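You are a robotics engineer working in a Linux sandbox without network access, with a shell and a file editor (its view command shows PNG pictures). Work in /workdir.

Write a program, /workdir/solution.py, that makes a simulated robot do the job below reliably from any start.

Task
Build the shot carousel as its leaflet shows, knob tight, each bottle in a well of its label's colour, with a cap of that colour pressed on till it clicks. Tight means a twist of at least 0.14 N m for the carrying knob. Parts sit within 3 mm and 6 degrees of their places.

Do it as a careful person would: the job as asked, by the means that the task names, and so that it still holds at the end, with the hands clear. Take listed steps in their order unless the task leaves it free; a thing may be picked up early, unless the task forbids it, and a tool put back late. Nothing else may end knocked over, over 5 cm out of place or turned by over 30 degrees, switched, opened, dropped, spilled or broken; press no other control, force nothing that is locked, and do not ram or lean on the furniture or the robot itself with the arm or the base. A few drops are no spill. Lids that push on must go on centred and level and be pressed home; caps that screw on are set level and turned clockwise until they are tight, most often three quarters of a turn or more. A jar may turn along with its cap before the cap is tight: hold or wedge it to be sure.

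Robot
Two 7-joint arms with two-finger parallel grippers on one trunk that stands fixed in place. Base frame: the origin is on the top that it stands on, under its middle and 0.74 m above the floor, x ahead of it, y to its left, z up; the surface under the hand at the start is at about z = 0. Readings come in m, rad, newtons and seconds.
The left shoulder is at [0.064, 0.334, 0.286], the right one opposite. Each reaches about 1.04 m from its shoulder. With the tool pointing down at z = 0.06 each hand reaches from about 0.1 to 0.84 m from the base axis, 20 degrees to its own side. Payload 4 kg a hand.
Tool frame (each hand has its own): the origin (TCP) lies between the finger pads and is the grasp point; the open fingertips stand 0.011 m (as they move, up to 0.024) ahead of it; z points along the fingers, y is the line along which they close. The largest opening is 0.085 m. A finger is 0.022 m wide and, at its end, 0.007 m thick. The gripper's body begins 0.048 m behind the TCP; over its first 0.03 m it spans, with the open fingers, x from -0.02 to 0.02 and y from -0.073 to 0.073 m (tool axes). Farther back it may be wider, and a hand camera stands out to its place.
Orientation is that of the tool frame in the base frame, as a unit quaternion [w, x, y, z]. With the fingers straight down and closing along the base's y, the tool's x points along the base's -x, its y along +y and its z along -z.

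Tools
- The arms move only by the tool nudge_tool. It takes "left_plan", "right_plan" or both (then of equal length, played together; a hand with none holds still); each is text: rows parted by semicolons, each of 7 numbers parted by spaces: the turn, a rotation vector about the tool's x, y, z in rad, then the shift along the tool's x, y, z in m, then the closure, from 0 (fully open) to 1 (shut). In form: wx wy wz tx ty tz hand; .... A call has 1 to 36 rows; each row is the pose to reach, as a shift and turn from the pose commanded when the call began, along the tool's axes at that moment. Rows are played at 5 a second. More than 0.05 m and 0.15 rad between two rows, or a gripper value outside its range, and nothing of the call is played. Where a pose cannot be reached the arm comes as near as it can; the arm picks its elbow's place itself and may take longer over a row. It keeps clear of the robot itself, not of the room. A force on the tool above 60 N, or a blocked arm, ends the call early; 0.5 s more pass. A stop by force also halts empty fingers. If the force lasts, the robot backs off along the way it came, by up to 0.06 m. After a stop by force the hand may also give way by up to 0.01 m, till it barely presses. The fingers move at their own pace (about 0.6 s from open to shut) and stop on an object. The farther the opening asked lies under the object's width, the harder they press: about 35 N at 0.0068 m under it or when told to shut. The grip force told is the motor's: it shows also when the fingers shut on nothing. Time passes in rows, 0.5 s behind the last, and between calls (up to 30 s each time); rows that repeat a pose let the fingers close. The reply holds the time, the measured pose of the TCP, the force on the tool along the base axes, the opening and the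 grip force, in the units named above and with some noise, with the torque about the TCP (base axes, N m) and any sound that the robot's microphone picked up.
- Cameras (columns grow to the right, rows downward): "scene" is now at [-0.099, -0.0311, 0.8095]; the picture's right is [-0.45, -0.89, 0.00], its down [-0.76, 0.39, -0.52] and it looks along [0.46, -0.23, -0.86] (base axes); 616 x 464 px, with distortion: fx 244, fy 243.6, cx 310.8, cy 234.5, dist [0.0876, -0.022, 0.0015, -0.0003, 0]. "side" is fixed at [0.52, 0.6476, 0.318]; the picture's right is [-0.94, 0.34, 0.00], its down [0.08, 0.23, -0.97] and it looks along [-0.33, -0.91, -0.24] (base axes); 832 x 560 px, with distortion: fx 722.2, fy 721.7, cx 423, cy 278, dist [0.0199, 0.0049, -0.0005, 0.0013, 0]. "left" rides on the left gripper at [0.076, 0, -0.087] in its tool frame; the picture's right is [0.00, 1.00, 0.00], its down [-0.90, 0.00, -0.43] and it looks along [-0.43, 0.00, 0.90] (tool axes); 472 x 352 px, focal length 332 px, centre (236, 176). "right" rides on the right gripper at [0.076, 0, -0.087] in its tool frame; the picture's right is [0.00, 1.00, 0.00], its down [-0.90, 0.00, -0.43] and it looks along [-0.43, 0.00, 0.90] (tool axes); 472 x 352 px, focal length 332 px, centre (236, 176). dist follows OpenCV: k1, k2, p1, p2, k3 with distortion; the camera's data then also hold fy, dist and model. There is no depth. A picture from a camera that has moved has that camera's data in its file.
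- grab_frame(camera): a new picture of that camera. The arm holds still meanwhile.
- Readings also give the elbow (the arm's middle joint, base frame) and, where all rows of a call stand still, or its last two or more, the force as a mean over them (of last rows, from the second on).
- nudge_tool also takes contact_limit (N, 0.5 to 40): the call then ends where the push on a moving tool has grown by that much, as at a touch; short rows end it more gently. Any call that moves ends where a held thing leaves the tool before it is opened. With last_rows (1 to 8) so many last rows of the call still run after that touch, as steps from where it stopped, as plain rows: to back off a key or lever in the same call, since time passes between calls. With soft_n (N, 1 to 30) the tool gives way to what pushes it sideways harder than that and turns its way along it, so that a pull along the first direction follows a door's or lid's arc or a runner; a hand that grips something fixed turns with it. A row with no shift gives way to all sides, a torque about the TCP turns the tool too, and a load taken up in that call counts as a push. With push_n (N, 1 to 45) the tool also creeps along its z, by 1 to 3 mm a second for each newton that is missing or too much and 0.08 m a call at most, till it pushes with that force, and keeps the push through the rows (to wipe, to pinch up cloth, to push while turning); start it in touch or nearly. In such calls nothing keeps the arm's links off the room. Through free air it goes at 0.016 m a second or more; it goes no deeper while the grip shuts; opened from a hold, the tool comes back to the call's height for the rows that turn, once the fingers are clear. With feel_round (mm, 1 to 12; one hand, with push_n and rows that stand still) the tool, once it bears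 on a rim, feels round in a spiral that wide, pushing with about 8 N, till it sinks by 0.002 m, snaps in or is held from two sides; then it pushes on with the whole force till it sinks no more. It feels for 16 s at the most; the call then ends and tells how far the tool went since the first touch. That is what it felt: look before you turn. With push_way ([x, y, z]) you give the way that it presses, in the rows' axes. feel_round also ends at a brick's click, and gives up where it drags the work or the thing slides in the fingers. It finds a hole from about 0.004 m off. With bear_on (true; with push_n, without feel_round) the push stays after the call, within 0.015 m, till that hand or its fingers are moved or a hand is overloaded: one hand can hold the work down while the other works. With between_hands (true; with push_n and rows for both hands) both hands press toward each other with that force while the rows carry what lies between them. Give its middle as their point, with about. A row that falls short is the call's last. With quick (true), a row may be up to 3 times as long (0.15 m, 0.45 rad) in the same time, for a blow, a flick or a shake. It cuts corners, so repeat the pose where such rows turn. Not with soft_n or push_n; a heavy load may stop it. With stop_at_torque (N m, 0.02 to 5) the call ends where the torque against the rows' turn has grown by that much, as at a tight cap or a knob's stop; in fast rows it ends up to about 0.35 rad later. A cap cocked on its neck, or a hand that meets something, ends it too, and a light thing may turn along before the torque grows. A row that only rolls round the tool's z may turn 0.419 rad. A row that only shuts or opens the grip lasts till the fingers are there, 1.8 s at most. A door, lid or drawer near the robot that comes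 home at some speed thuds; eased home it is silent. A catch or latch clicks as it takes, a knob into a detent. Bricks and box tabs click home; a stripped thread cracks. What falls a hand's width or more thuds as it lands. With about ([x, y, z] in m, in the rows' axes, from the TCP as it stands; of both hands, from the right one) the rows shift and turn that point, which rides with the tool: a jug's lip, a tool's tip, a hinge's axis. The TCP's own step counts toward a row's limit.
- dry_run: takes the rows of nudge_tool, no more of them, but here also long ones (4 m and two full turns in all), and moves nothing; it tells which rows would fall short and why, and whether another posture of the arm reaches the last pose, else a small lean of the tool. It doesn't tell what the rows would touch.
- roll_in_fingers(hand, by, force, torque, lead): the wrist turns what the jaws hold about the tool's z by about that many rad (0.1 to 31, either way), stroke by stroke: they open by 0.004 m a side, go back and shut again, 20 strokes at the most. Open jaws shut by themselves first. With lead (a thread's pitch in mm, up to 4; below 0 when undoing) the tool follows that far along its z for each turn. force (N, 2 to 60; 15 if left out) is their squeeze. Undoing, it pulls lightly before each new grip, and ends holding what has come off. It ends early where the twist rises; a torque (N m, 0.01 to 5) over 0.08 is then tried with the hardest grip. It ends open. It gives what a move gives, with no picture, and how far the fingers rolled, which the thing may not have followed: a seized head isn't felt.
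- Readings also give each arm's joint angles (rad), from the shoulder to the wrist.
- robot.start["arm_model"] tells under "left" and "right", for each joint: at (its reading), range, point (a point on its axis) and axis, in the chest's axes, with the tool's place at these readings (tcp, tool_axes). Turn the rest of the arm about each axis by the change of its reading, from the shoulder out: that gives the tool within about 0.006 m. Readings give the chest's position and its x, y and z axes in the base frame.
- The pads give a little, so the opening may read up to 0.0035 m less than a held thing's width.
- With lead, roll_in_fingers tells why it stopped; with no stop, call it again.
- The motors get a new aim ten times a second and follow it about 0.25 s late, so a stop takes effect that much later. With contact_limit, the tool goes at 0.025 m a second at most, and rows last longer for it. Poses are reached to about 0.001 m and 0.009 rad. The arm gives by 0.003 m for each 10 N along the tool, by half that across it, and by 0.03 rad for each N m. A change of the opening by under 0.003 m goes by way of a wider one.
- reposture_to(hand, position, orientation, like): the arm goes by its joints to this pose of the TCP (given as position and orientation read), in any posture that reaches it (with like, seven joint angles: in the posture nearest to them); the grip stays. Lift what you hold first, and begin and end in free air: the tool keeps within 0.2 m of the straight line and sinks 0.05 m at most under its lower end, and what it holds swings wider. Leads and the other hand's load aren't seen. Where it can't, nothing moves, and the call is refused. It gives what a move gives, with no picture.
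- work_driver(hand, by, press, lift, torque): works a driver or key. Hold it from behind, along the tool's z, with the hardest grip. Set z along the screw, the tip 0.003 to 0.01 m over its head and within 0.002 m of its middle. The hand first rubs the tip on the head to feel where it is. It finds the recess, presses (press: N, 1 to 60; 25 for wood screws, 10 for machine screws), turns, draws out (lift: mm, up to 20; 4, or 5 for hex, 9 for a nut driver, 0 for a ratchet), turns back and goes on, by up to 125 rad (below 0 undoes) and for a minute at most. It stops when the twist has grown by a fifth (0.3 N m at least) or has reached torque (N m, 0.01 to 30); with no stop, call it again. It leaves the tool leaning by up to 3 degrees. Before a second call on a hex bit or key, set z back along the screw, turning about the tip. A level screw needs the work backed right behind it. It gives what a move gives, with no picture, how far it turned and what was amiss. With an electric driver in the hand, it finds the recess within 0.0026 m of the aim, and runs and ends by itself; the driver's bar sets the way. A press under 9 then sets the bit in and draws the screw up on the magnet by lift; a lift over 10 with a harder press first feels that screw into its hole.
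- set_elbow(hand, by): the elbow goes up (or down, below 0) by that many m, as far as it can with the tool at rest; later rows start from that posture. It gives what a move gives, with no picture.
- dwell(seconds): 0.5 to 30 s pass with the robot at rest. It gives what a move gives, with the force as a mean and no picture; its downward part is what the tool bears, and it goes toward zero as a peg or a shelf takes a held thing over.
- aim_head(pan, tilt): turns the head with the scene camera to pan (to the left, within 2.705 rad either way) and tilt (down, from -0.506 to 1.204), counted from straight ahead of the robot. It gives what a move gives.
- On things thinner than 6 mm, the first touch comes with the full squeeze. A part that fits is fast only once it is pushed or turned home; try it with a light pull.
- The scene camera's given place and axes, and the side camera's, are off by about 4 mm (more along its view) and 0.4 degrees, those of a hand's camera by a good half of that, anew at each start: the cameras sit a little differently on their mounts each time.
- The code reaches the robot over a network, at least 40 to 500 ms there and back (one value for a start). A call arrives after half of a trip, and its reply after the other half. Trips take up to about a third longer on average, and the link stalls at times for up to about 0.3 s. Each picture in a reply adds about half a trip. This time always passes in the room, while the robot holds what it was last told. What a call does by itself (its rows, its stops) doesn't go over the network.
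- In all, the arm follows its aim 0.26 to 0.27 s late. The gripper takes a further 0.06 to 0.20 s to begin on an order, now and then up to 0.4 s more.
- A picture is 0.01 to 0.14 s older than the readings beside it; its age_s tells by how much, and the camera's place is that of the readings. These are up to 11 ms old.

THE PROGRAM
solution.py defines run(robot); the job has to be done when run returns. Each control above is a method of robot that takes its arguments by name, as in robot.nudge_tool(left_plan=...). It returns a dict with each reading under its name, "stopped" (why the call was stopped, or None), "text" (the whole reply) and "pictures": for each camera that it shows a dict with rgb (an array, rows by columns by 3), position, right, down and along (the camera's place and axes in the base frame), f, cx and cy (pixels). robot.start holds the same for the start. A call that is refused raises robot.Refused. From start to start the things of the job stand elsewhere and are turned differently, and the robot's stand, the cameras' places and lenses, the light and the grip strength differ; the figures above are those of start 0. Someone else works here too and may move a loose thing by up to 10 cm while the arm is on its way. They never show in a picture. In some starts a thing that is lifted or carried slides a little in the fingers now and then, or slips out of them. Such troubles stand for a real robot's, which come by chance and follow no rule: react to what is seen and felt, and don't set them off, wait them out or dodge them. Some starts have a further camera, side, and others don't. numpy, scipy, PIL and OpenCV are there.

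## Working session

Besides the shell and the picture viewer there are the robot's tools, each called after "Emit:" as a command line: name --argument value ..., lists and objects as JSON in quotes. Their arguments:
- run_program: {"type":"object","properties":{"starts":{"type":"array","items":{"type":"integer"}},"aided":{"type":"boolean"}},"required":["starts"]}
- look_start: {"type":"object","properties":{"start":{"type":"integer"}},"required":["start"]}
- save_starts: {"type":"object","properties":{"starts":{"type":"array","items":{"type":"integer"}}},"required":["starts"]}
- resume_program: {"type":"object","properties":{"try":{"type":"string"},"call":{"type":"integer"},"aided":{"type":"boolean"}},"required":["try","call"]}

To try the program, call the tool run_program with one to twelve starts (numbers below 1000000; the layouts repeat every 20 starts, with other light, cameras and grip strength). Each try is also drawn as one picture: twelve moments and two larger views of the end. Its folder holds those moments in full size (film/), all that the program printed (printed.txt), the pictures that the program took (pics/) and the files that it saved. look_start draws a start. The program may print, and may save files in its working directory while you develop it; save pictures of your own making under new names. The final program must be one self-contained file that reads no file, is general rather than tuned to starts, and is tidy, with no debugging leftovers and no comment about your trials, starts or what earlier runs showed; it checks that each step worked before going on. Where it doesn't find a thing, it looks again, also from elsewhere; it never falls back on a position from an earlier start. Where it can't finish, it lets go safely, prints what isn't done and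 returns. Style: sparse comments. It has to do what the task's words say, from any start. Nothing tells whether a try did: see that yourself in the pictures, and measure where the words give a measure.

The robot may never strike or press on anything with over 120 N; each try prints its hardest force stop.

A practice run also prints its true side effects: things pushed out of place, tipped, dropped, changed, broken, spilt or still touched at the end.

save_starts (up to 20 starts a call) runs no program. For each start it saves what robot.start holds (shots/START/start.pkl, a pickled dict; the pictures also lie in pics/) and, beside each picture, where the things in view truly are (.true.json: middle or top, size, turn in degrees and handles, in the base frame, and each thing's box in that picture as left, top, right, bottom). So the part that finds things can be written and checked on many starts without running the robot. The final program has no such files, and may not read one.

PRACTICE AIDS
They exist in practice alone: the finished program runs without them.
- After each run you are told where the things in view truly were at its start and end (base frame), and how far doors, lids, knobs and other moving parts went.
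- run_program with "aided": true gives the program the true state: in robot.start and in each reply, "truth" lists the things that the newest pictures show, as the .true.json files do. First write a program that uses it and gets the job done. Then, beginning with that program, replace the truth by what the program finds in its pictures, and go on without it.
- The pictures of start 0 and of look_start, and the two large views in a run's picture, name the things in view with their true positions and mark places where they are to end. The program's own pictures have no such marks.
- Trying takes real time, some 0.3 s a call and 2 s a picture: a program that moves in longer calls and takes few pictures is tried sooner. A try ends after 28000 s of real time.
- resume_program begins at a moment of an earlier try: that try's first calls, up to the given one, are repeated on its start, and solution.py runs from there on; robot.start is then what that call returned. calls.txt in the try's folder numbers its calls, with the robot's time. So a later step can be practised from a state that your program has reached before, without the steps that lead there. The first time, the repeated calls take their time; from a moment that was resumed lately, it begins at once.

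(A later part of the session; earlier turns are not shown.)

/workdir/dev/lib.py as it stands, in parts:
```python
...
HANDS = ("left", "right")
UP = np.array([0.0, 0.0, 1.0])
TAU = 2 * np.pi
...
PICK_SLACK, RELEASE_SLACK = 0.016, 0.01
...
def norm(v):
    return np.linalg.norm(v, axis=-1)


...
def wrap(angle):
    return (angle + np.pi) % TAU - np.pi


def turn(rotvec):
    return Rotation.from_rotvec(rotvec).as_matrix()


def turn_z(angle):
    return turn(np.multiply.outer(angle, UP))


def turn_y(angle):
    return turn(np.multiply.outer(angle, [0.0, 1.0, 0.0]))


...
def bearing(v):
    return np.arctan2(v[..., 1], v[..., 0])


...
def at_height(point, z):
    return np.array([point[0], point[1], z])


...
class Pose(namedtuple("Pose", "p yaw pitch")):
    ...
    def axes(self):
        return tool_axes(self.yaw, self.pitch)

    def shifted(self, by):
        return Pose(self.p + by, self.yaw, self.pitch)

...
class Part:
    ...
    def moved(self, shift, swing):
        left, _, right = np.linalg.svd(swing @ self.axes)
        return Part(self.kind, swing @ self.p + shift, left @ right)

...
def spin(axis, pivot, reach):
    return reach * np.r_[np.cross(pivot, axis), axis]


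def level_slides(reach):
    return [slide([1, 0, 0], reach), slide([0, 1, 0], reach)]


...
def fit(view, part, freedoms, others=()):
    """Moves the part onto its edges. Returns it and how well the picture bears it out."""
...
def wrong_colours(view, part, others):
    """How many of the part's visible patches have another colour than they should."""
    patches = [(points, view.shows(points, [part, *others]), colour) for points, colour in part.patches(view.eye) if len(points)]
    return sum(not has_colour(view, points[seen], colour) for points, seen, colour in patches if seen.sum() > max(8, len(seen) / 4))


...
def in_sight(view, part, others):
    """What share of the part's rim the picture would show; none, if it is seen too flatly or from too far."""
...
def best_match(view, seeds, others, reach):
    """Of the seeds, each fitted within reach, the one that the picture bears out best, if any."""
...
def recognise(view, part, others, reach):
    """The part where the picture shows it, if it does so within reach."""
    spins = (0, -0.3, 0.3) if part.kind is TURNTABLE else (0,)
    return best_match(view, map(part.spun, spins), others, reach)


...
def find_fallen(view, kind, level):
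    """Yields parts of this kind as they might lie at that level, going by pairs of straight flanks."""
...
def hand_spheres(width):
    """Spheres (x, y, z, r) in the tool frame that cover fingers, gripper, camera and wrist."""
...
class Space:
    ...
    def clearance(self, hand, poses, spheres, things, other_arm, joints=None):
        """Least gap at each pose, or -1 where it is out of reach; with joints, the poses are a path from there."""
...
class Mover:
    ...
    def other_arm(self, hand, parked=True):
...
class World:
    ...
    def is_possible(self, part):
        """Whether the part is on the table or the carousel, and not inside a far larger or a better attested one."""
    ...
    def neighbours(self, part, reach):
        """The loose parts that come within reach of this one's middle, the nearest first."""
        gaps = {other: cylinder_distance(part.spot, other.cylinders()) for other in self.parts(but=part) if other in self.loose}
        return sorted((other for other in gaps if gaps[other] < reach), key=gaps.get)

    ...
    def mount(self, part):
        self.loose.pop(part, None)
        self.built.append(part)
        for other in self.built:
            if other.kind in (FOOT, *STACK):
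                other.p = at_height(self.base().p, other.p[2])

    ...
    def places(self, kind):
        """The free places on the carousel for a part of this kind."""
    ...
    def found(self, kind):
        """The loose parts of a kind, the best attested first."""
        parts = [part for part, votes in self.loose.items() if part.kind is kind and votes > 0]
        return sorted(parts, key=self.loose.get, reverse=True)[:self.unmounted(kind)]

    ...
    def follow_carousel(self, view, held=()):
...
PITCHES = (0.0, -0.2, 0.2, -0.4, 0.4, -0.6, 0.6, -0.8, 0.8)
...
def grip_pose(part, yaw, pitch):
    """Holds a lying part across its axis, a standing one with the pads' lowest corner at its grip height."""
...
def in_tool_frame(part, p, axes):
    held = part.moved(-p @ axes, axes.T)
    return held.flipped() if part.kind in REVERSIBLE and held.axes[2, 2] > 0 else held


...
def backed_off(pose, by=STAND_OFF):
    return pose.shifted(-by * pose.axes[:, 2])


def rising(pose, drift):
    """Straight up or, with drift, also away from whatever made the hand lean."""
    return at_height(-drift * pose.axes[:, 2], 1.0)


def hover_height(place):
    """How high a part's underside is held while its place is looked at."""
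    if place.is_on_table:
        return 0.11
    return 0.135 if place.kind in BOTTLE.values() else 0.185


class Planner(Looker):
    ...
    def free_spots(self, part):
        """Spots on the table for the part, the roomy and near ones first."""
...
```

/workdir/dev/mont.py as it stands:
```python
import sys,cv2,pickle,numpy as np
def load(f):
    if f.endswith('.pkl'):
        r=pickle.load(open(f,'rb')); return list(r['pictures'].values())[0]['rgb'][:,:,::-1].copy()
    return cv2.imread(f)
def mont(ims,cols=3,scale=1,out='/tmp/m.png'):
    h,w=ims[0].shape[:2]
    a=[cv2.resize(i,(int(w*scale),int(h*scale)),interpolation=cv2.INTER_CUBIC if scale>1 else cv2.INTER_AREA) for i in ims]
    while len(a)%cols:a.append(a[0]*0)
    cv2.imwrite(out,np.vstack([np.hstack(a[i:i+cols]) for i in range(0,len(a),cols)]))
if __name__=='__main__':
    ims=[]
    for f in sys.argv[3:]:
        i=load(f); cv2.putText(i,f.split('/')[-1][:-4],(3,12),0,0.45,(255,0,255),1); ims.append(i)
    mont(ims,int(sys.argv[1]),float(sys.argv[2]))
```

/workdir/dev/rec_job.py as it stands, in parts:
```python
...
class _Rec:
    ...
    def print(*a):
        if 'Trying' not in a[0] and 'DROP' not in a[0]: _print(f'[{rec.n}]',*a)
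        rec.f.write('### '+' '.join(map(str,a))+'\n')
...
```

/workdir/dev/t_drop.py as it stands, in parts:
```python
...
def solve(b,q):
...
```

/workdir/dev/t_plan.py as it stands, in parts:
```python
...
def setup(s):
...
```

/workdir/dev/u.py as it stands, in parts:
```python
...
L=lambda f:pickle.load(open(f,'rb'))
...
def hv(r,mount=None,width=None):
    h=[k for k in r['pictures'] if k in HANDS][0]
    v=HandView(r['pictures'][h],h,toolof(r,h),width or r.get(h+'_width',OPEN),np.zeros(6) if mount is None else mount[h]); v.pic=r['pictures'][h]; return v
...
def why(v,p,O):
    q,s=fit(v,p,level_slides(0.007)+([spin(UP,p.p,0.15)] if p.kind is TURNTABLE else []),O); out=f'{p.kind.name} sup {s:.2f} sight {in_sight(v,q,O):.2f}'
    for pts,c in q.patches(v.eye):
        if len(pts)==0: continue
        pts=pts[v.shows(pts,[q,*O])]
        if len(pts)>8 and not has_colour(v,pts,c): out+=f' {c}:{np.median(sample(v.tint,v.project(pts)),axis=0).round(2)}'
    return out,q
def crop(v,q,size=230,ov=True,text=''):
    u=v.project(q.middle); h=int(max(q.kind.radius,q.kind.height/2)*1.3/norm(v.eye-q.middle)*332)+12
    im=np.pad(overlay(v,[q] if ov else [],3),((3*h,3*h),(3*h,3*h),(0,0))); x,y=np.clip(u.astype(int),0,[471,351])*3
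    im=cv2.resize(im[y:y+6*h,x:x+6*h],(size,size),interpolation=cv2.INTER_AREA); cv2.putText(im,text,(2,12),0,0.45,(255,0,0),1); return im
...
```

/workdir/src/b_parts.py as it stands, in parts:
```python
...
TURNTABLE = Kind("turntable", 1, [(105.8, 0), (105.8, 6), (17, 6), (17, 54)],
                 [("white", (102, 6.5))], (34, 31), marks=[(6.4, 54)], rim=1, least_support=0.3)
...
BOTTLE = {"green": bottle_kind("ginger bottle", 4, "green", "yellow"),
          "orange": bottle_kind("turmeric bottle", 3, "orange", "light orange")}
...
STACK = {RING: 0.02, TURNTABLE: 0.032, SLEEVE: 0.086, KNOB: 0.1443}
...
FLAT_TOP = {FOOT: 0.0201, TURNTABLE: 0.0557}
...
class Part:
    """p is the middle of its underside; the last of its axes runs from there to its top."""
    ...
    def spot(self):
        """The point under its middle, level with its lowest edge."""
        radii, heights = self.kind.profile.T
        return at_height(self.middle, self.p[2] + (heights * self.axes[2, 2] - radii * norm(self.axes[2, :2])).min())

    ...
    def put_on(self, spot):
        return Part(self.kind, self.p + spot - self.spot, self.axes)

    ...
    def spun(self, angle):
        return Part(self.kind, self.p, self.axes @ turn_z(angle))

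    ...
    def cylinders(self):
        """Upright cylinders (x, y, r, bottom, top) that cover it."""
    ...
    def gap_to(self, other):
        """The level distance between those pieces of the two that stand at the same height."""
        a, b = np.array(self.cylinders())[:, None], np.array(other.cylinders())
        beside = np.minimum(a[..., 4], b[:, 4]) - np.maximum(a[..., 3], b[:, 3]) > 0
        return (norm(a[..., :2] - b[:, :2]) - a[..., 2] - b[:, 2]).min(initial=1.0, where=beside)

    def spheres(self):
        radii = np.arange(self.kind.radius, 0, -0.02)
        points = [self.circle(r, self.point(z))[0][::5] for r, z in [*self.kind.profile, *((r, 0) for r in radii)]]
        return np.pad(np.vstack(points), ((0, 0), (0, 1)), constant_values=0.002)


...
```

View /tmp/m.png

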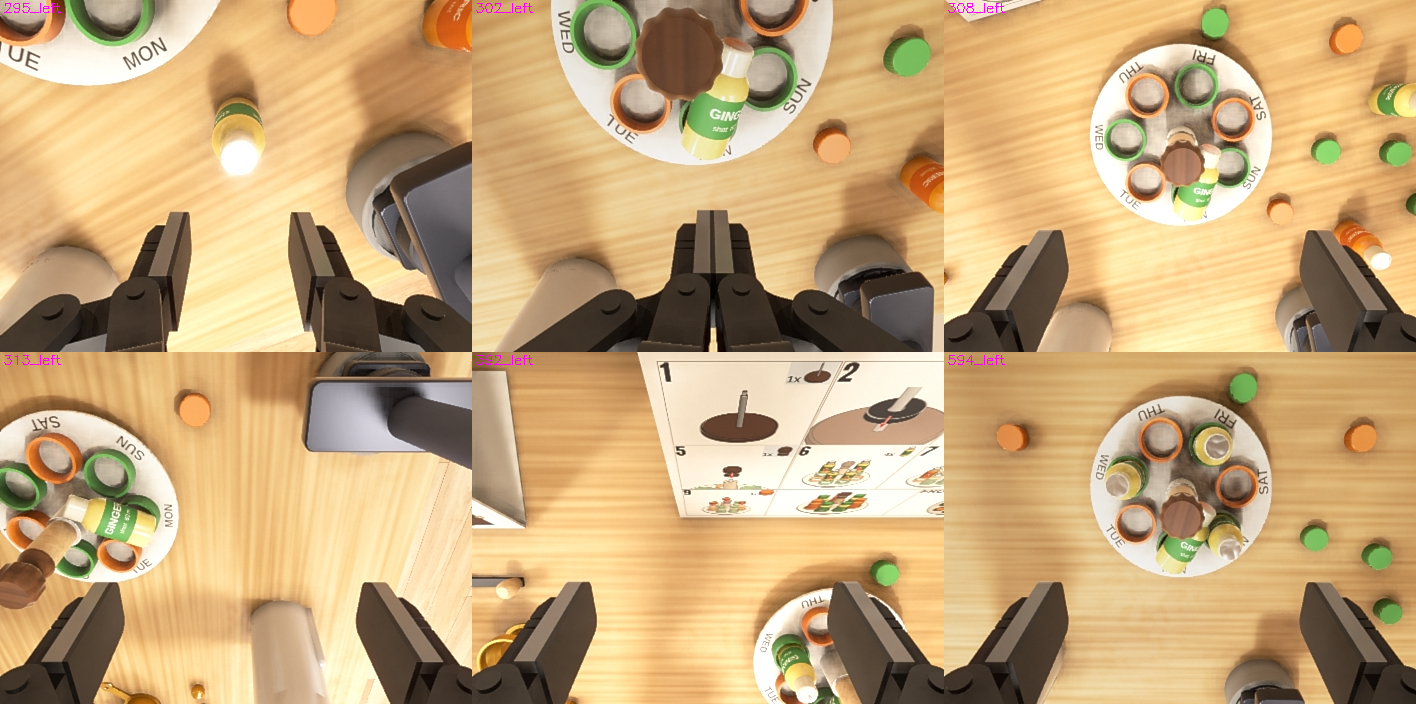

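```bash
cd /workdir && cat dev/u.py dev/t_drop.py dev/t_state.py; sed -n 1,60p dev/t_plan.py
```

```text
import sys,pickle,glob,json,time
sys.path.insert(0,'/workdir/dev')
from lib import *
from mont import mont
np.set_printoptions(suppress=True,precision=4,linewidth=170)
L=lambda f:pickle.load(open(f,'rb'))
def toolof(r,h):
    if h+'_orientation' not in r:
        p=r['pictures'][h]; A=np.array([p['right'],p['down'],p['along']]); R=A.T@CAMERA_AXES
        R=Rotation.from_matrix(R).as_matrix()
        return p['position']-R@[0.0757,0,-0.0855],R
    w,x,y,z=r[h+'_orientation']; return np.array(r[h+'_position']),Rotation.from_quat([x,y,z,w]).as_matrix()
def draw(pic,pix,scale=2,col=(255,0,255),im=None):
    if im is None: im=cv2.resize(pic['rgb'][:,:,::-1].copy(),None,fx=scale,fy=scale,interpolation=cv2.INTER_CUBIC)
    for u in pix:
        cv2.circle(im,tuple((((u+0.5)*scale-0.5)*16).round().astype(int).tolist()),12,col,-1,cv2.LINE_AA,4)
    return im
NAMES={'carousel foot':FOOT,'bearing ring':RING,'day turntable':TURNTABLE,'ginger shot bottle':BOTTLE['green'],'turmeric shot bottle':BOTTLE['orange'],'column sleeve':SLEEVE,'green shot cap':CAP['green'],'orange shot cap':CAP['orange'],'carrying knob':KNOB}
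def truth_parts(truth):
    return [Part(NAMES[t['name']],at_height(t['centre'],t['foot_top_z'][0]),turn_z(np.radians(t['yaw']+(-90 if t['name']=='day turntable' else 0)))) for t in truth if t['name'] in NAMES]
def hv(r,mount=None,width=None):
    h=[k for k in r['pictures'] if k in HANDS][0]
    v=HandView(r['pictures'][h],h,toolof(r,h),width or r.get(h+'_width',OPEN),np.zeros(6) if mount is None else mount[h]); v.pic=r['pictures'][h]; return v
CAMERA_AXES = np.array([[0, 1, 0], [-0.90259, 0, -0.4305], [-0.4305, 0, 0.90259]])
def handpk(d): return [r for r in map(L,sorted(glob.glob(d+'/g*.pkl'))) if set(r['pictures'])&set(HANDS)]
def overlay(v,parts,scale=2,others=()):
    im=draw(v.pic,[],scale)
    for p in parts:
        c=Contour(v,p.outline(v.eye),[*parts,*others],level_slides(1)); im=draw(v.pic,c.pixels,scale,im=im)
    return im
def why(v,p,O):
    q,s=fit(v,p,level_slides(0.007)+([spin(UP,p.p,0.15)] if p.kind is TURNTABLE else []),O); out=f'{p.kind.name} sup {s:.2f} sight {in_sight(v,q,O):.2f}'
    for pts,c in q.patches(v.eye):
        if len(pts)==0: continue
        pts=pts[v.shows(pts,[q,*O])]
        if len(pts)>8 and not has_colour(v,pts,c): out+=f' {c}:{np.median(sample(v.tint,v.project(pts)),axis=0).round(2)}'
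    return out,q
def crop(v,q,size=230,ov=True,text=''):
    u=v.project(q.middle); h=int(max(q.kind.radius,q.kind.height/2)*1.3/norm(v.eye-q.middle)*332)+12
    im=np.pad(overlay(v,[q] if ov else [],3),((3*h,3*h),(3*h,3*h),(0,0))); x,y=np.clip(u.astype(int),0,[471,351])*3
    im=cv2.resize(im[y:y+6*h,x:x+6*h],(size,size),interpolation=cv2.INTER_AREA); cv2.putText(im,text,(2,12),0,0.45,(255,0,0),1); return im
KN={k.name:k for k in KINDS}
def state(f):
    r=L(f); s=r['state']; P=lambda t:Part(KN[t[0]],t[1],t[2])
    v=hv(r,s['mounts']); loose={P(t):n for t,n in s['loose']}; built=[P(t) for t in s['built']]
    held=[P(s['held']).moved(*v.tool)] if s['held'] else []
    return r,v,loose,built,held
class _R:
    def dry_run(s,**k): return {'text':''}
def builder(f):
    r=L(f); s=r['state']; n=int(f.split('_start')[1].split('/')[0]); R=_R()
    R.start=r.get('start') or L(f'/workdir/shots/{n%20}/start.pkl'); b=Builder(R); b.arms.reading=r
    P=lambda t:Part(KN[t[0]],t[1],t[2])
    for h in HANDS: b.arms.aim[h]=b.arms.frame(h)
    b.space.room=s['room'] and Room(**s['room']); w=b.world; w.mounts=s['mounts']; w.loose={P(t):n for t,n in s['loose']}; w.built=[P(t) for t in s['built']]
    b.held=s['held'] and P(s['held']); h=[k for k in r['pictures'] if k in HANDS]
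    if h: b.hand=h[0]; b.view=hv(r,s['mounts'])
    return b
from t_plan import *
import copy
def scene(b0,rng):
    b=copy.copy(b0); b=setup(b0) if isinstance(b0,int) else b
    w=b.world; order=[k for k in LEAFLET_ORDER for _ in range(len(w.found(k)))]; n=rng.choice([0,*range(2,len(order))])
    for i,k in enumerate(order[:n+1]):
        if k is TURNTABLE:
            for p in w.neighbours(w.built[0],k.radius+.008):
                if p.kind is not k: p.p=b.free_spots(p)[0]
        p=rng.choice(w.found(k)); del w.loose[p]
        if i<n: w.mount(rng.choice(w.places(k)).spun(rng.uniform(0,TAU)))
    while True:
        at=p.p+rng.normal(0,.035,3)+(w.built[0].p-p.p)*rng.uniform()*(rng.uniform()<.3)
        tilt=rng.choice([0,TAU/4,np.pi]) if 'cap' in k.name else 0 if k is RING else TAU/4
        q=Part(k,np.zeros(3),turn_z(rng.uniform(0,TAU))@turn_y(tilt)).put_on(at_height(at,0.0)); S=q.spheres()[:,:3]
        if w.has_room(q) and b.space.room.distance(S).min()>-.008 and cylinder_distance(S,b.space.stands).min()>0 and at[0]>0: break
    w.loose={x:n for x,n in w.loose.items() if x.kind is not k or rng.uniform()<2}; w.loose[q]=9
    return b,q
def solve(b,q):
    w=b.world
    for i in range(14):
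      try:
        b.hemmed_in=[]
        mine=[q] if q in w.loose else [p for p in w.loose if p.kind is q.kind][-1:]; q=mine[0]
        if b.plan_direct(mine): return 'ok  '+b.out
        b.move_aside(mine)
      except Trouble as e:
        b.out+=f' !{str(e)[:22]}'
        if 'no hand' in str(e) or b.held: break
    return 'FAIL'+b.out
def case(n):
    t0=time.time(); b,q=scene(n%20,np.random.default_rng(n)); sp=b.space; c=b.world.built[0].p
    d=f'{n} {q.kind.name} s{q.stance} {q.middle[:2].round(2)} car {norm((q.middle-c)[:2]):.2f} room {sp.room.distance(q.spot):.2f} stand {cylinder_distance(q.spot,sp.stands):.2f}'
    return solve(b,q)+f' | {d} {time.time()-t0:.0f}s'
if __name__=='__main__':
    N=eval(sys.argv[1]); R=[]
    for o in Pool(2).imap(case,N):
        R.append(o)
        if o[:2]!='ok' or len(sys.argv)>2: print(o,flush=True)
    print(sum(o[:2]=='ok' for o in R),'of',len(R),[int(o.split('| ')[1].split()[0]) for o in R if o[:2]!='ok'])
from t_drop import *
def dry(f):
    b0=builder(f); b0.world.update(b0.view)
    st=dict(b0.robot.start); st.update({k:v for k,v in b0.arms.reading.items() if k!='pictures'})
    b=Dry(Fake(st)); b.hand=b0.hand; b.space.room=b0.space.room; w=b.world; w.loose=b0.world.loose; w.built=b0.world.built
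    def update(view,held=()):
        for p in w.loose: w.loose[p]+=1
        return True
    w.update=update
    return b
def clear(b):
    w=b.world; kind=next(filter(w.unmounted,LEAFLET_ORDER))
    for i in range(30):
        b.hemmed_in=[]
        if not w.found(kind): return 'ok'+b.out
        try:
            if g:=b.plan_direct(w.found(kind)): del w.loose[g.part]; w.mount(w.places(kind)[0]); b.out+=' IN'
            else: b.move_aside(w.found(kind))
        except Trouble as e:
            b.out+=f' !{e}'
            if 'no hand' in str(e): break
    return 'FAIL'+b.out
if __name__=='__main__': print(clear(dry(sys.argv[1])))
from u import *
from multiprocessing import Pool
from t_park import Fake
import lib; lib.recognise=lambda *a:None
FULL={int(d.split('start')[1]):f for d,f in L('/workdir/dev/rec.pkl')[1].items()}; K={k.name:k for k in KINDS}
class Dry(Builder):
    out=''
    def picture(s): return None
    def look_at_held(s): return None,True
    def check_hold(s): pass
    def close_on(s,part,pose): s.arms.grip(s.hand,part.grip_width)
    def lower(s,pose,force): s.arms.move(s.hand,pose); return 0
    def pick(s,g): super().pick(g); s.out+=f' {g.part.kind.name[:2]}:{g.hand[0]}{g.pose.pitch or ""}'
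    def push(s,g): super().push(g); s.world.loose[g.part]=5; s.out+=f' PUSH{norm(g.lift):.2f},{g.pose.pitch}'
    def let_go(s):
        if s.held_part().spot[2]<.01: s.out+=f'>s{s.held_part().stance}'
        super().let_go()
def setup(s):
    r=Fake(L(f'/workdir/shots/{s}/start.pkl')); b=Dry(r)
    b.space.room=find_room([View(r.start['pictures']['scene'])])
    for h in HANDS: b.park(h,b.ANYTHING)
    T=json.load(open(glob.glob(f'/workdir/shots/{s}/**/*scene.true.json',recursive=True)[0])); T=truth_parts(T['things'] if isinstance(T,dict) else T)
    if s in FULL: T=[Part(K[k],at_height(p,0.0)) for k,p in FULL[s]]
    w=b.world; w.loose={p:1 for p in T}; b.space.room.left=w.found(TURNTABLE)[0].p[1]+0.136; w.mount(w.found(FOOT)[0]); r.log.clear()
    def update(view,held=()):
        for p in w.loose: w.loose[p]+=1
        return True
    w.update=update
    return b
def one(s):
    b=setup(s); w=b.world; t0=time.time(); b.out=f'{s}:'
    for kind in LEAFLET_ORDER:
        n=0
        while w.found(kind):
          try:
            n+=1; b.hemmed_in=[]
            if n>20: return b.out+' FAIL'
            near=[p for p in w.neighbours(w.built[0],kind.radius+.008) if p.kind is not kind] if kind is TURNTABLE else []
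            if near: b.move_aside(near[:1]); continue
            g=b.plan_direct(w.found(kind))
            if not g: b.move_aside(w.found(kind)); continue
            b.pick(g); place,yaw=b.hover(); b.arms.move(b.hand,rest_pose(b.held,place.p,yaw).raised_to(OVER_SPINDLE))
            if kind is KNOB: b.out+=f'({b.free_turn(-1):.1f},{b.free_turn(1):.1f})'
            b.held=None; w.mount(place); b.withdraw()
          except Trouble as e:
            b.out+=f' !{e}'
            if b.held: b.get_clear()
    lg=b.robot.log
    return b.out+f' {time.time()-t0:.0f}s sim {b.robot.t:.0f} rp{sum("P" in x for x in lg)} x{lg.count("x")} ref{lg.count("REFUSED")}'
if __name__=='__main__':
    for o in Pool(2).imap(one,map(int,sys.argv[1:]) if sys.argv[1:] else range(20)): print(o)
```

```bash
cd /workdir && cat > dev/t_ontop.py <<'E'
from t_drop import *
def scene_top(layout,yaw=None,rng=None,filled=0,given=None):
    b=setup(layout); w=b.world
    for k in STACK:
        if k is TURNTABLE:
            for p in w.neighbours(w.built[0],k.radius+.008):
                if p.kind is not k: p.p=b.free_spots(p)[0]
        if w.found(k): del w.loose[w.found(k)[0]]
        w.mount(w.places(k)[0].spun(rng.uniform(0,TAU) if yaw is None else yaw))
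    order=[BOTTLE['green']]*4+[BOTTLE['orange']]*3
    for k in order[:filled]: del w.loose[w.found(k)[0]]; w.mount(rng.choice(w.places(k)))
    k=order[filled]; del w.loose[w.found(k)[0]]
    while not given:
        at=rng.choice(w.places(k)).p+rng.normal(0,.012,3)
        q=Part(k,np.zeros(3),turn_z(rng.uniform(0,TAU))@turn_y(TAU/4)); q.p=at_height(at,FLAT_TOP[TURNTABLE]+k.radius)-.028*q.axes[:,2]
        if all(q.gap_to(o)>-.001 for o in w.built): given=q
    w.loose[given]=9
    return b,given
def case(n):
    t0=time.time(); rng=np.random.default_rng(n); f=rng.integers(7); b,q=scene_top(n%20,rng=rng,filled=f); c=b.world.built[0].p
    return solve(b,q)+f' | {n} filled {f} az {np.degrees(bearing(q.middle-c)):.0f} r {norm((q.middle-c)[:2]):.3f} neck {np.degrees(wrap(bearing(q.axes[:,2])-bearing(q.middle-c))):.0f} {time.time()-t0:.0f}s'
if __name__=='__main__':
    R=[]
    for o in Pool(2).imap(case,eval(sys.argv[1])):
        R.append(o)
        if o[:2]!='ok' or len(sys.argv)>2: print(o[:60],'|',o.split('|')[1],flush=True)
    print(sum(o[:2]=='ok' for o in R),'of',len(R))
E
cat > /tmp/a.py <<'E'
from t_ontop import *
def view(f):
    c=json.load(open(f+'.json')); c['rgb']=cv2.imread(f+'.png')[:,:,::-1]; h=f.split('_')[-1]; c['position']=np.array(c['position'])
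    return hv({'pictures':{h:c}})
k=BOTTLE['green']; q=Part(k,np.zeros(3),turn_z(-.5)@turn_y(TAU/4)).put_on(np.array([.255,.109,FLAT_TOP[TURNTABLE]]))
b,q=scene_top(1,np.radians(-95-90),given=q); w=b.world
v=view('/workdir/runs/032_start7321/pics/313_left')
m=best_match(v,[Part(k,np.zeros(3),turn_z(a)@turn_y(TAU/4)).put_on(q.spot) for a in (-.9,-.7,-.5,-.3)],w.built,.007)
print(m.p,m.middle,bearing(m.axes[:,2])); q.axes=m.axes; q.p=m.put_on(np.array([.255,.109,FLAT_TOP[TURNTABLE]])).p
pickle.dump((q.p,q.axes),open('/tmp/q7321.pkl','wb'))
for sh in (.038,.025,.014):
  k.side_height=sh
  for hand in HANDS:
    for dy in (0,np.pi):
        o=f'{sh} {hand} {dy:.1f}:'
        for pitch in sorted(PITCHES):
            p=grip_pose(q,bearing(q.axes[:,2])+dy,pitch); S=hand_spheres(q.grip_width+PICK_SLACK)
            g=[b.space.clearance(hand,[backed_off(p,x) for x in (0,.02,.05,.09)],S,T,b.other_arm(hand)).min() for T in ([],w.cylinders(but=q))]
            o+=f' {pitch}:'+('X' if g[0]==-1 else f'{g[0]*1000:.0f}/{g[1]*1000:.0f}')
        print(o)
E
dev/py /tmp/a.py; dev/py dev/t_ontop.py "range(40)"
```

```text
[0.2109 0.1242 0.0736] [0.2498 0.1083 0.0736] -0.388928113894885
0.038 left 0.0: -0.8:X -0.6:X -0.4:X -0.2:X 0.0:119/-14 0.2:X 0.4:X 0.6:X 0.8:X
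0.038 left 3.1: -0.8:X -0.6:X -0.4:X -0.2:X 0.0:132/-11 0.2:131/-28 0.4:124/-37 0.6:99/-26 0.8:72/-15
0.038 right 0.0: -0.8:100/-15 -0.6:117/-26 -0.4:125/-37 -0.2:131/-28 0.0:119/-14 0.2:87/-7 0.4:32/8 0.6:0/0 0.8:-1/-1
0.038 right 3.1: -0.8:-1/-1 -0.6:0/0 -0.4:32/2 -0.2:111/-7 0.0:132/-11 0.2:131/-28 0.4:124/-37 0.6:99/-26 0.8:72/-15
0.025 left 0.0: -0.8:X -0.6:X -0.4:X -0.2:X 0.0:108/-14 0.2:X 0.4:X 0.6:X 0.8:X
0.025 left 3.1: -0.8:X -0.6:X -0.4:X -0.2:X 0.0:122/-11 0.2:131/-21 0.4:124/-36 0.6:99/-35 0.8:72/-21
0.025 right 0.0: -0.8:105/-21 -0.6:117/-35 -0.4:125/-36 -0.2:129/-21 0.0:108/-14 0.2:77/0 0.4:24/8 0.6:-2/-2 0.8:0/0
0.025 right 3.1: -0.8:0/0 -0.6:-2/-2 -0.4:24/3 -0.2:95/-7 0.0:122/-11 0.2:131/-21 0.4:124/-36 0.6:99/-35 0.8:72/-21
0.014 left 0.0: -0.8:X -0.6:X -0.4:X -0.2:X 0.0:100/-13 0.2:X 0.4:X 0.6:X 0.8:X
0.014 left 3.1: -0.8:X -0.6:X -0.4:X -0.2:X 0.0:114/-20 0.2:125/-12 0.4:124/-32 0.6:99/-39 0.8:72/-29
0.014 right 0.0: -0.8:105/-29 -0.6:117/-39 -0.4:125/-32 -0.2:119/-20 0.0:100/-13 0.2:68/9 0.4:18/8 0.6:-3/-3 0.8:-4/-4
0.014 right 3.1: -0.8:-4/-4 -0.6:-3/-3 -0.4:18/7 -0.2:69/-7 0.0:114/-20 0.2:125/-12 0.4:124/-32 0.6:99/-39 0.8:72/-29
FAIL !no hand can get at the | 2 filled 5 az -9 r 0.073 neck |  2 filled 5 az -9 r 0.073 neck 76 13s
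FAIL !no hand can get at the | 7 filled 6 az 80 r 0.045 neck |  7 filled 6 az 80 r 0.045 neck 135 4s
FAIL gr:r>s1 !no hand can get at the | 8 filled 5 az 164 r 0 |  8 filled 5 az 164 r 0.073 neck 95 21s
FAIL tu:r>s1 !no hand can get at the | 10 filled 5 az -14 r  |  10 filled 5 az -14 r 0.073 neck -10 14s
FAIL or:r>s1 !no hand can get at the | 13 filled 6 az -29 r  |  13 filled 6 az -29 r 0.070 neck -37 14s
FAIL gr:r0.2>s1 !no hand can get at the | 15 filled 6 az 175 |  15 filled 6 az 175 r 0.074 neck 17 6s
FAIL tu:r>s1 !no hand can get at the | 17 filled 5 az 9 r 0. |  17 filled 5 az 9 r 0.060 neck 35 9s
FAIL gr:l>s1 !no hand can get at the | 18 filled 6 az 132 r  |  18 filled 6 az 132 r 0.082 neck -19 21s
FAIL !no hand can get at the | 19 filled 4 az 13 r 0.068 nec |  19 filled 4 az 13 r 0.068 neck 48 7s
FAIL gr:l-0.2>s1 gr:r0.6>s1 !no hand can get at the | 20 fil |  20 filled 6 az -81 r 0.078 neck -49 32s
FAIL !no hand can get at the | 21 filled 2 az 128 r 0.046 ne |  21 filled 2 az 128 r 0.046 neck 116 10s
FAIL !no hand can get at the | 28 filled 4 az 89 r 0.076 nec |  28 filled 4 az 89 r 0.076 neck 29 10s
FAIL !no hand can get at the | 29 filled 6 az 91 r 0.071 nec |  29 filled 6 az 91 r 0.071 neck 87 9s
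FAIL gr:r>s1 or:r>s1 !no hand can get at the | 32 filled 6 a |  32 filled 6 az 167 r 0.072 neck -20 25s
FAIL !no hand can get at the | 39 filled 6 az -151 r 0.077 n |  39 filled 6 az -151 r 0.077 neck 9 7s
25 of 40
```

```bash
cd /workdir; cat > /tmp/b.py <<'E'
from t_ontop import *
k=BOTTLE['green']; q=Part(k,*L('/tmp/q7321.pkl'))
b,q=scene_top(1,np.radians(-95-90),given=q); w=b.world
hand='right'
for dy,pitch in ((0,.4),(0,.3),(0,.5),(np.pi,-.4),(np.pi,-.5)):
    p=grip_pose(q,bearing(q.axes[:,2])+dy,pitch); S=hand_spheres(q.grip_width+PICK_SLACK); La=np.vstack([S,in_tool_frame(q,p.p,p.axes).spheres()])
    lift=hover_height(q)-q.spot[2]
    for drift in (0,.3,.6,1.3):
        way=[p.shifted(up*rising(p,drift)) for up in (.015,.04,.075,lift,.195-q.spot[2])]
        print(f'{dy:.1f}',pitch,drift,*[(b.space.clearance(hand,way,s,T,b.other_arm(hand))*1000).round() for s,T in ((S,[]),(S,w.cylinders(but=q)),(La,w.cylinders(but=q)))])
print(solve(b,q))
E
dev/py /tmp/b.py
```

```text
0.0 0.4 0 [55. 55. 54. 55. 54.] [10. 13. 12. 10. 27.] [-6. -6. -5. -6. 12.]
0.0 0.4 0.3 [53. 51. 48. 48. 43.] [12. 17. 19. 19. 36.] [-6. -6. -5. -6. 13.]
0.0 0.4 0.6 [52. 48. 42. 42. 32.] [14. 22. 28. 28. 32.] [-6. -5. -1. -1. 20.]
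0.0 0.4 1.3 [49. 41. 29. 28. 12.] [17. 33. 29. 28. 12.] [-6.  2. 16. 18. 12.]
0.0 0.3 0 [79. 91. 91. 91. 85.] [10. 13. 12. 11. 26.] [-6. -6. -5. -6. 12.]
0.0 0.3 0.3 [78. 74. 76. 74. 75.] [12. 17. 18. 17. 33.] [-6. -6. -5. -6. 13.]
0.0 0.3 0.6 [77. 71. 71. 69. 59.] [13. 20. 24. 24. 42.] [-6. -6. -4. -4. 16.]
0.0 0.3 1.3 [75. 65. 56. 56. 39.] [16. 28. 39. 40. 39.] [-6. -2.  8.  9. 36.]
0.0 0.5 0 [34. 37. 34. 34. 34.] [10. 12. 11.  9. 28.] [-6. -6. -5. -6. 12.]
0.0 0.5 0.3 [33. 34. 28. 27. 23.] [12. 18. 21. 20. 23.] [-6. -6. -5. -5. 15.]
0.0 0.5 0.6 [31. 30. 21. 21. 13.] [14. 24. 21. 21. 13.] [-6. -4.  2.  2. 13.]
0.0 0.5 1.3 [28. 23.  9.  8. -2.] [19. 23.  9.  8. -2.] [-6.  6.  9.  8. -2.]
3.1 -0.4 0 [55. 55. 54. 55. 54.] [10. 13. 12. 10. 27.] [-6. -6. -5. -6. 12.]
3.1 -0.4 0.3 [53. 51. 48. 48. 43.] [12. 17. 19. 19. 36.] [-6. -6. -5. -6. 13.]
3.1 -0.4 0.6 [52. 48. 42. 42. 32.] [14. 22. 28. 28. 32.] [-6. -5. -1. -1. 20.]
3.1 -0.4 1.3 [49. 41. 29. 28. 12.] [17. 33. 29. 28. 12.] [-6.  2. 16. 18. 12.]
3.1 -0.5 0 [34. 37. 34. 34. 34.] [10. 12. 11.  9. 28.] [-6. -6. -5. -6. 12.]
3.1 -0.5 0.3 [33. 34. 28. 27. 23.] [12. 18. 21. 20. 23.] [-6. -6. -5. -5. 15.]
3.1 -0.5 0.6 [31. 30. 21. 21. 13.] [14. 24. 21. 21. 13.] [-6. -4.  2.  2. 13.]
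3.1 -0.5 1.3 [28. 23.  9.  8. -2.] [19. 23.  9.  8. -2.] [-6.  6.  9.  8. -2.]
ok   gi:r-0.4>s0 gi:r-0.8>s1
```

```bash
cd /workdir && cat >> dev/u.py <<'E'
def picview(f,width=None):
    c=json.load(open(f+'.json')); c['rgb']=cv2.imread(f+'.png')[:,:,::-1]; c['position']=np.array(c['position'])
    return hv({'pictures':{f.split('_')[-1]:c}},width=width)
E
cat > /tmp/c.py <<'E'
from t_ontop import *
import lib; lib.recognise=recognise
k=BOTTLE['green']; q=Part(k,*L('/tmp/q7321.pkl'))
b,q=scene_top(1,np.radians(-95-90),given=q); w=b.world; del w.update
w.loose={p:3 for p in w.loose if p is not q and p.kind is not k}
for xy in ((.28,-.139),(.443,-.27),(.321,-.323)): w.loose[Part(k,at_height(xy,0))]=3
ims=[]
for f in sorted(glob.glob('/workdir/runs/032_start7321/pics/*.png')):
    n=int(f.split('/')[-1][:3])
    if not 308<=n<=495: continue
    v=picview(f[:-4]); O=w.built; s=in_sight(v,q,O)
    if s<.2: print(n,'-',end=' '); continue
    seen=w.follow_carousel(v)
    seeds=[x for x in find_fallen(v,k,FLAT_TOP[TURNTABLE])]
    near=[(i,round(norm(x.p-q.p)*1000),w.is_possible(x),round(in_sight(v,x,O),2),wrong_colours(v,x,O)) for i,x in enumerate(seeds) if norm(x.p-q.p)<.025 and x.axes[:,2]@q.axes[:,2]>.9]
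    o,m=why(v,q,O); print('\n',n,seen,o,[tuple(map(float,x)) for x in near],bool(recognise(v,q,O,.007)))
    if len(ims)<8: ims.append(crop(v,m,text=str(n)))
mont(ims,4)
E
dev/py /tmp/c.py
```

```text
 308 True ginger bottle sup 0.25 sight 0.45 [(17.0, 6.0, 1.0, 0.5, 0.0), (27.0, 11.0, 1.0, 0.41, 1.0)] False

 313 True ginger bottle sup 0.36 sight 1.00 [(1.0, 5.0, 0.0, 1.0, 1.0), (3.0, 13.0, 0.0, 1.0, 2.0), (54.0, 21.0, 0.0, 1.0, 1.0)] True
317 - 
 324 False ginger bottle sup 0.22 sight 1.00 [(21.0, 10.0, 0.0, 1.0, 1.0), (23.0, 13.0, 0.0, 1.0, 2.0), (29.0, 1.0, 1.0, 1.0, 0.0), (39.0, 7.0, 1.0, 1.0, 1.0)] False

 335 True ginger bottle sup 0.27 sight 1.00 [(1.0, 5.0, 1.0, 1.0, 0.0), (9.0, 11.0, 0.0, 1.0, 2.0), (58.0, 11.0, 0.0, 1.0, 1.0)] False
342 - 
 352 False ginger bottle sup 0.16 sight 1.00 green:[-0.27  0.01 -0.23] [] False

 359 True ginger bottle sup 0.14 sight 1.00 green:[-0.13 -0.12 -0.13] [] False
364 - 
 373 False ginger bottle sup 0.27 sight 0.00 [] False

 384 True ginger bottle sup 0.22 sight 0.36 [(47.0, 23.0, 0.0, 0.73, 2.0)] False
392 - 
 396 True ginger bottle sup 0.19 sight 1.00 [] False

 400 True ginger bottle sup 0.20 sight 1.00 [(13.0, 10.0, 1.0, 1.0, 0.0)] True

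 405 True ginger bottle sup 0.26 sight 1.00 [(23.0, 2.0, 1.0, 1.0, 0.0), (33.0, 11.0, 0.0, 1.0, 1.0), (75.0, 7.0, 1.0, 1.0, 1.0)] False
409 - 
 413 True ginger bottle sup 0.26 sight 1.00 [(21.0, 2.0, 1.0, 1.0, 0.0), (31.0, 11.0, 0.0, 1.0, 1.0), (49.0, 7.0, 1.0, 1.0, 1.0)] False

 421 True ginger bottle sup 0.33 sight 1.00 [(5.0, 3.0, 1.0, 1.0, 0.0), (35.0, 16.0, 0.0, 1.0, 2.0)] False

 426 True ginger bottle sup 0.25 sight 1.00 [(5.0, 4.0, 1.0, 1.0, 0.0), (7.0, 8.0, 1.0, 1.0, 1.0), (11.0, 15.0, 1.0, 1.0, 0.0), (27.0, 25.0, 1.0, 1.0, 1.0)] False

 430 True ginger bottle sup 0.29 sight 0.73 [(61.0, 22.0, 1.0, 1.0, 2.0)] True
434 - 439 - 443 - 
 448 True ginger bottle sup 0.21 sight 1.00 [(31.0, 25.0, 1.0, 1.0, 1.0)] False
454 - 
 458 True ginger bottle sup 0.27 sight 0.91 [] False

 462 True ginger bottle sup 0.19 sight 1.00 [(1.0, 11.0, 1.0, 1.0, 0.0)] True

 466 True ginger bottle sup 0.29 sight 1.00 [(43.0, 2.0, 1.0, 1.0, 0.0)] False
470 - 480 - 485 - 490 - 495 - 
```

View /tmp/m.png

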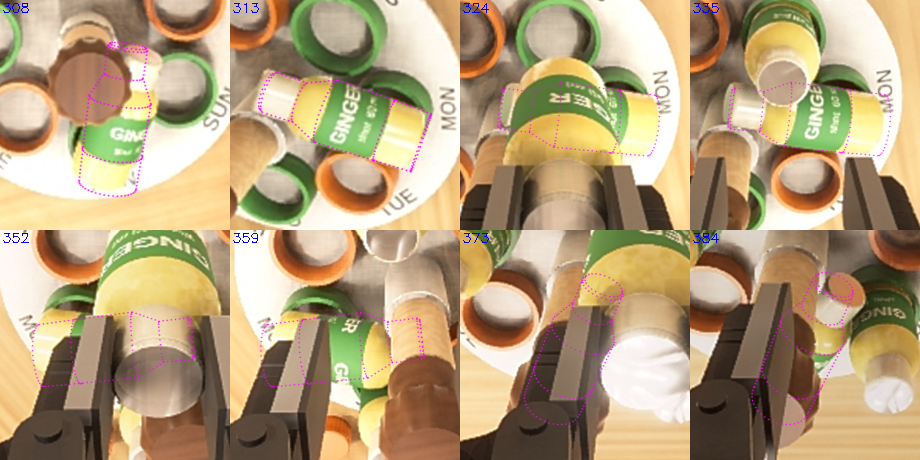

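```bash
cd /workdir && cat > /tmp/d.py <<'E'
from t_ontop import *
import lib; lib.recognise=recognise
k=BOTTLE['green']; q=Part(k,*L('/tmp/q7321.pkl'))
b,q=scene_top(1,np.radians(-95-90),given=q); w=b.world; del w.update; w.loose={}
ims=[]
for n in (302,308,313,335,400,405,421,426,430,466):
    f=glob.glob(f'/workdir/runs/032_start7321/pics/{n}*.png')[0]
    v=picview(f[:-4],0.001 if n==302 else None); O=w.built; w.follow_carousel(v); R=[]
    h=np.cross(q.axes[:,2],UP)
    for t in np.arange(-.2,.61,.1):
        sw=turn(t*h); s=q.moved(q.middle-sw@q.middle,sw)
        R.append(fit(v,s,level_slides(.008)+[spin(UP,s.middle,.2)],O))
    m,sup=max(R,key=lambda r:r[1]); print(n,np.round([r[1] for r in R],2),m.middle,round(bearing(m.axes[:,2]),2),wrong_colours(v,m,O),round(norm(v.eye-m.middle),2))
    ims.append(crop(v,m,190,text=str(n)))
mont(ims,5)
E
dev/py /tmp/d.py
```

```text
302 [0.21 0.23 0.28 0.28 0.38 0.53 0.28 0.2  0.22] [0.2544 0.1055 0.0736] -0.56 0 0.24
308 [0.3  0.31 0.34 0.35 0.44 0.54 0.37 0.29 0.28] [0.254  0.1057 0.0736] -0.56 0 0.36
313 [0.34 0.28 0.36 0.43 0.53 0.54 0.39 0.27 0.2 ] [0.2536 0.1067 0.0736] -0.58 0 0.36
335 [0.28 0.27 0.27 0.32 0.4  0.41 0.27 0.22 0.18] [0.2538 0.1099 0.0736] -0.57 0 0.26
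400 [0.17 0.27 0.38 0.42 0.52 0.54 0.44 0.36 0.27] [0.2548 0.1067 0.0736] -0.52 0 0.37
405 [0.28 0.29 0.33 0.34 0.46 0.46 0.3  0.22 0.23] [0.2529 0.1089 0.0736] -0.52 0 0.36
421 [0.36 0.38 0.35 0.46 0.55 0.52 0.43 0.36 0.24] [0.2547 0.109  0.0736] -0.52 0 0.38
426 [0.28 0.28 0.29 0.33 0.47 0.54 0.35 0.33 0.3 ] [0.2565 0.107  0.0736] -0.53 0 0.38
430 [0.35 0.41 0.47 0.54 0.61 0.6  0.55 0.51 0.42] [0.2551 0.1069 0.0736] -0.56 0 0.48
466 [0.3  0.29 0.33 0.33 0.45 0.46 0.3  0.22 0.23] [0.2537 0.1089 0.0736] -0.55 0 0.36
```

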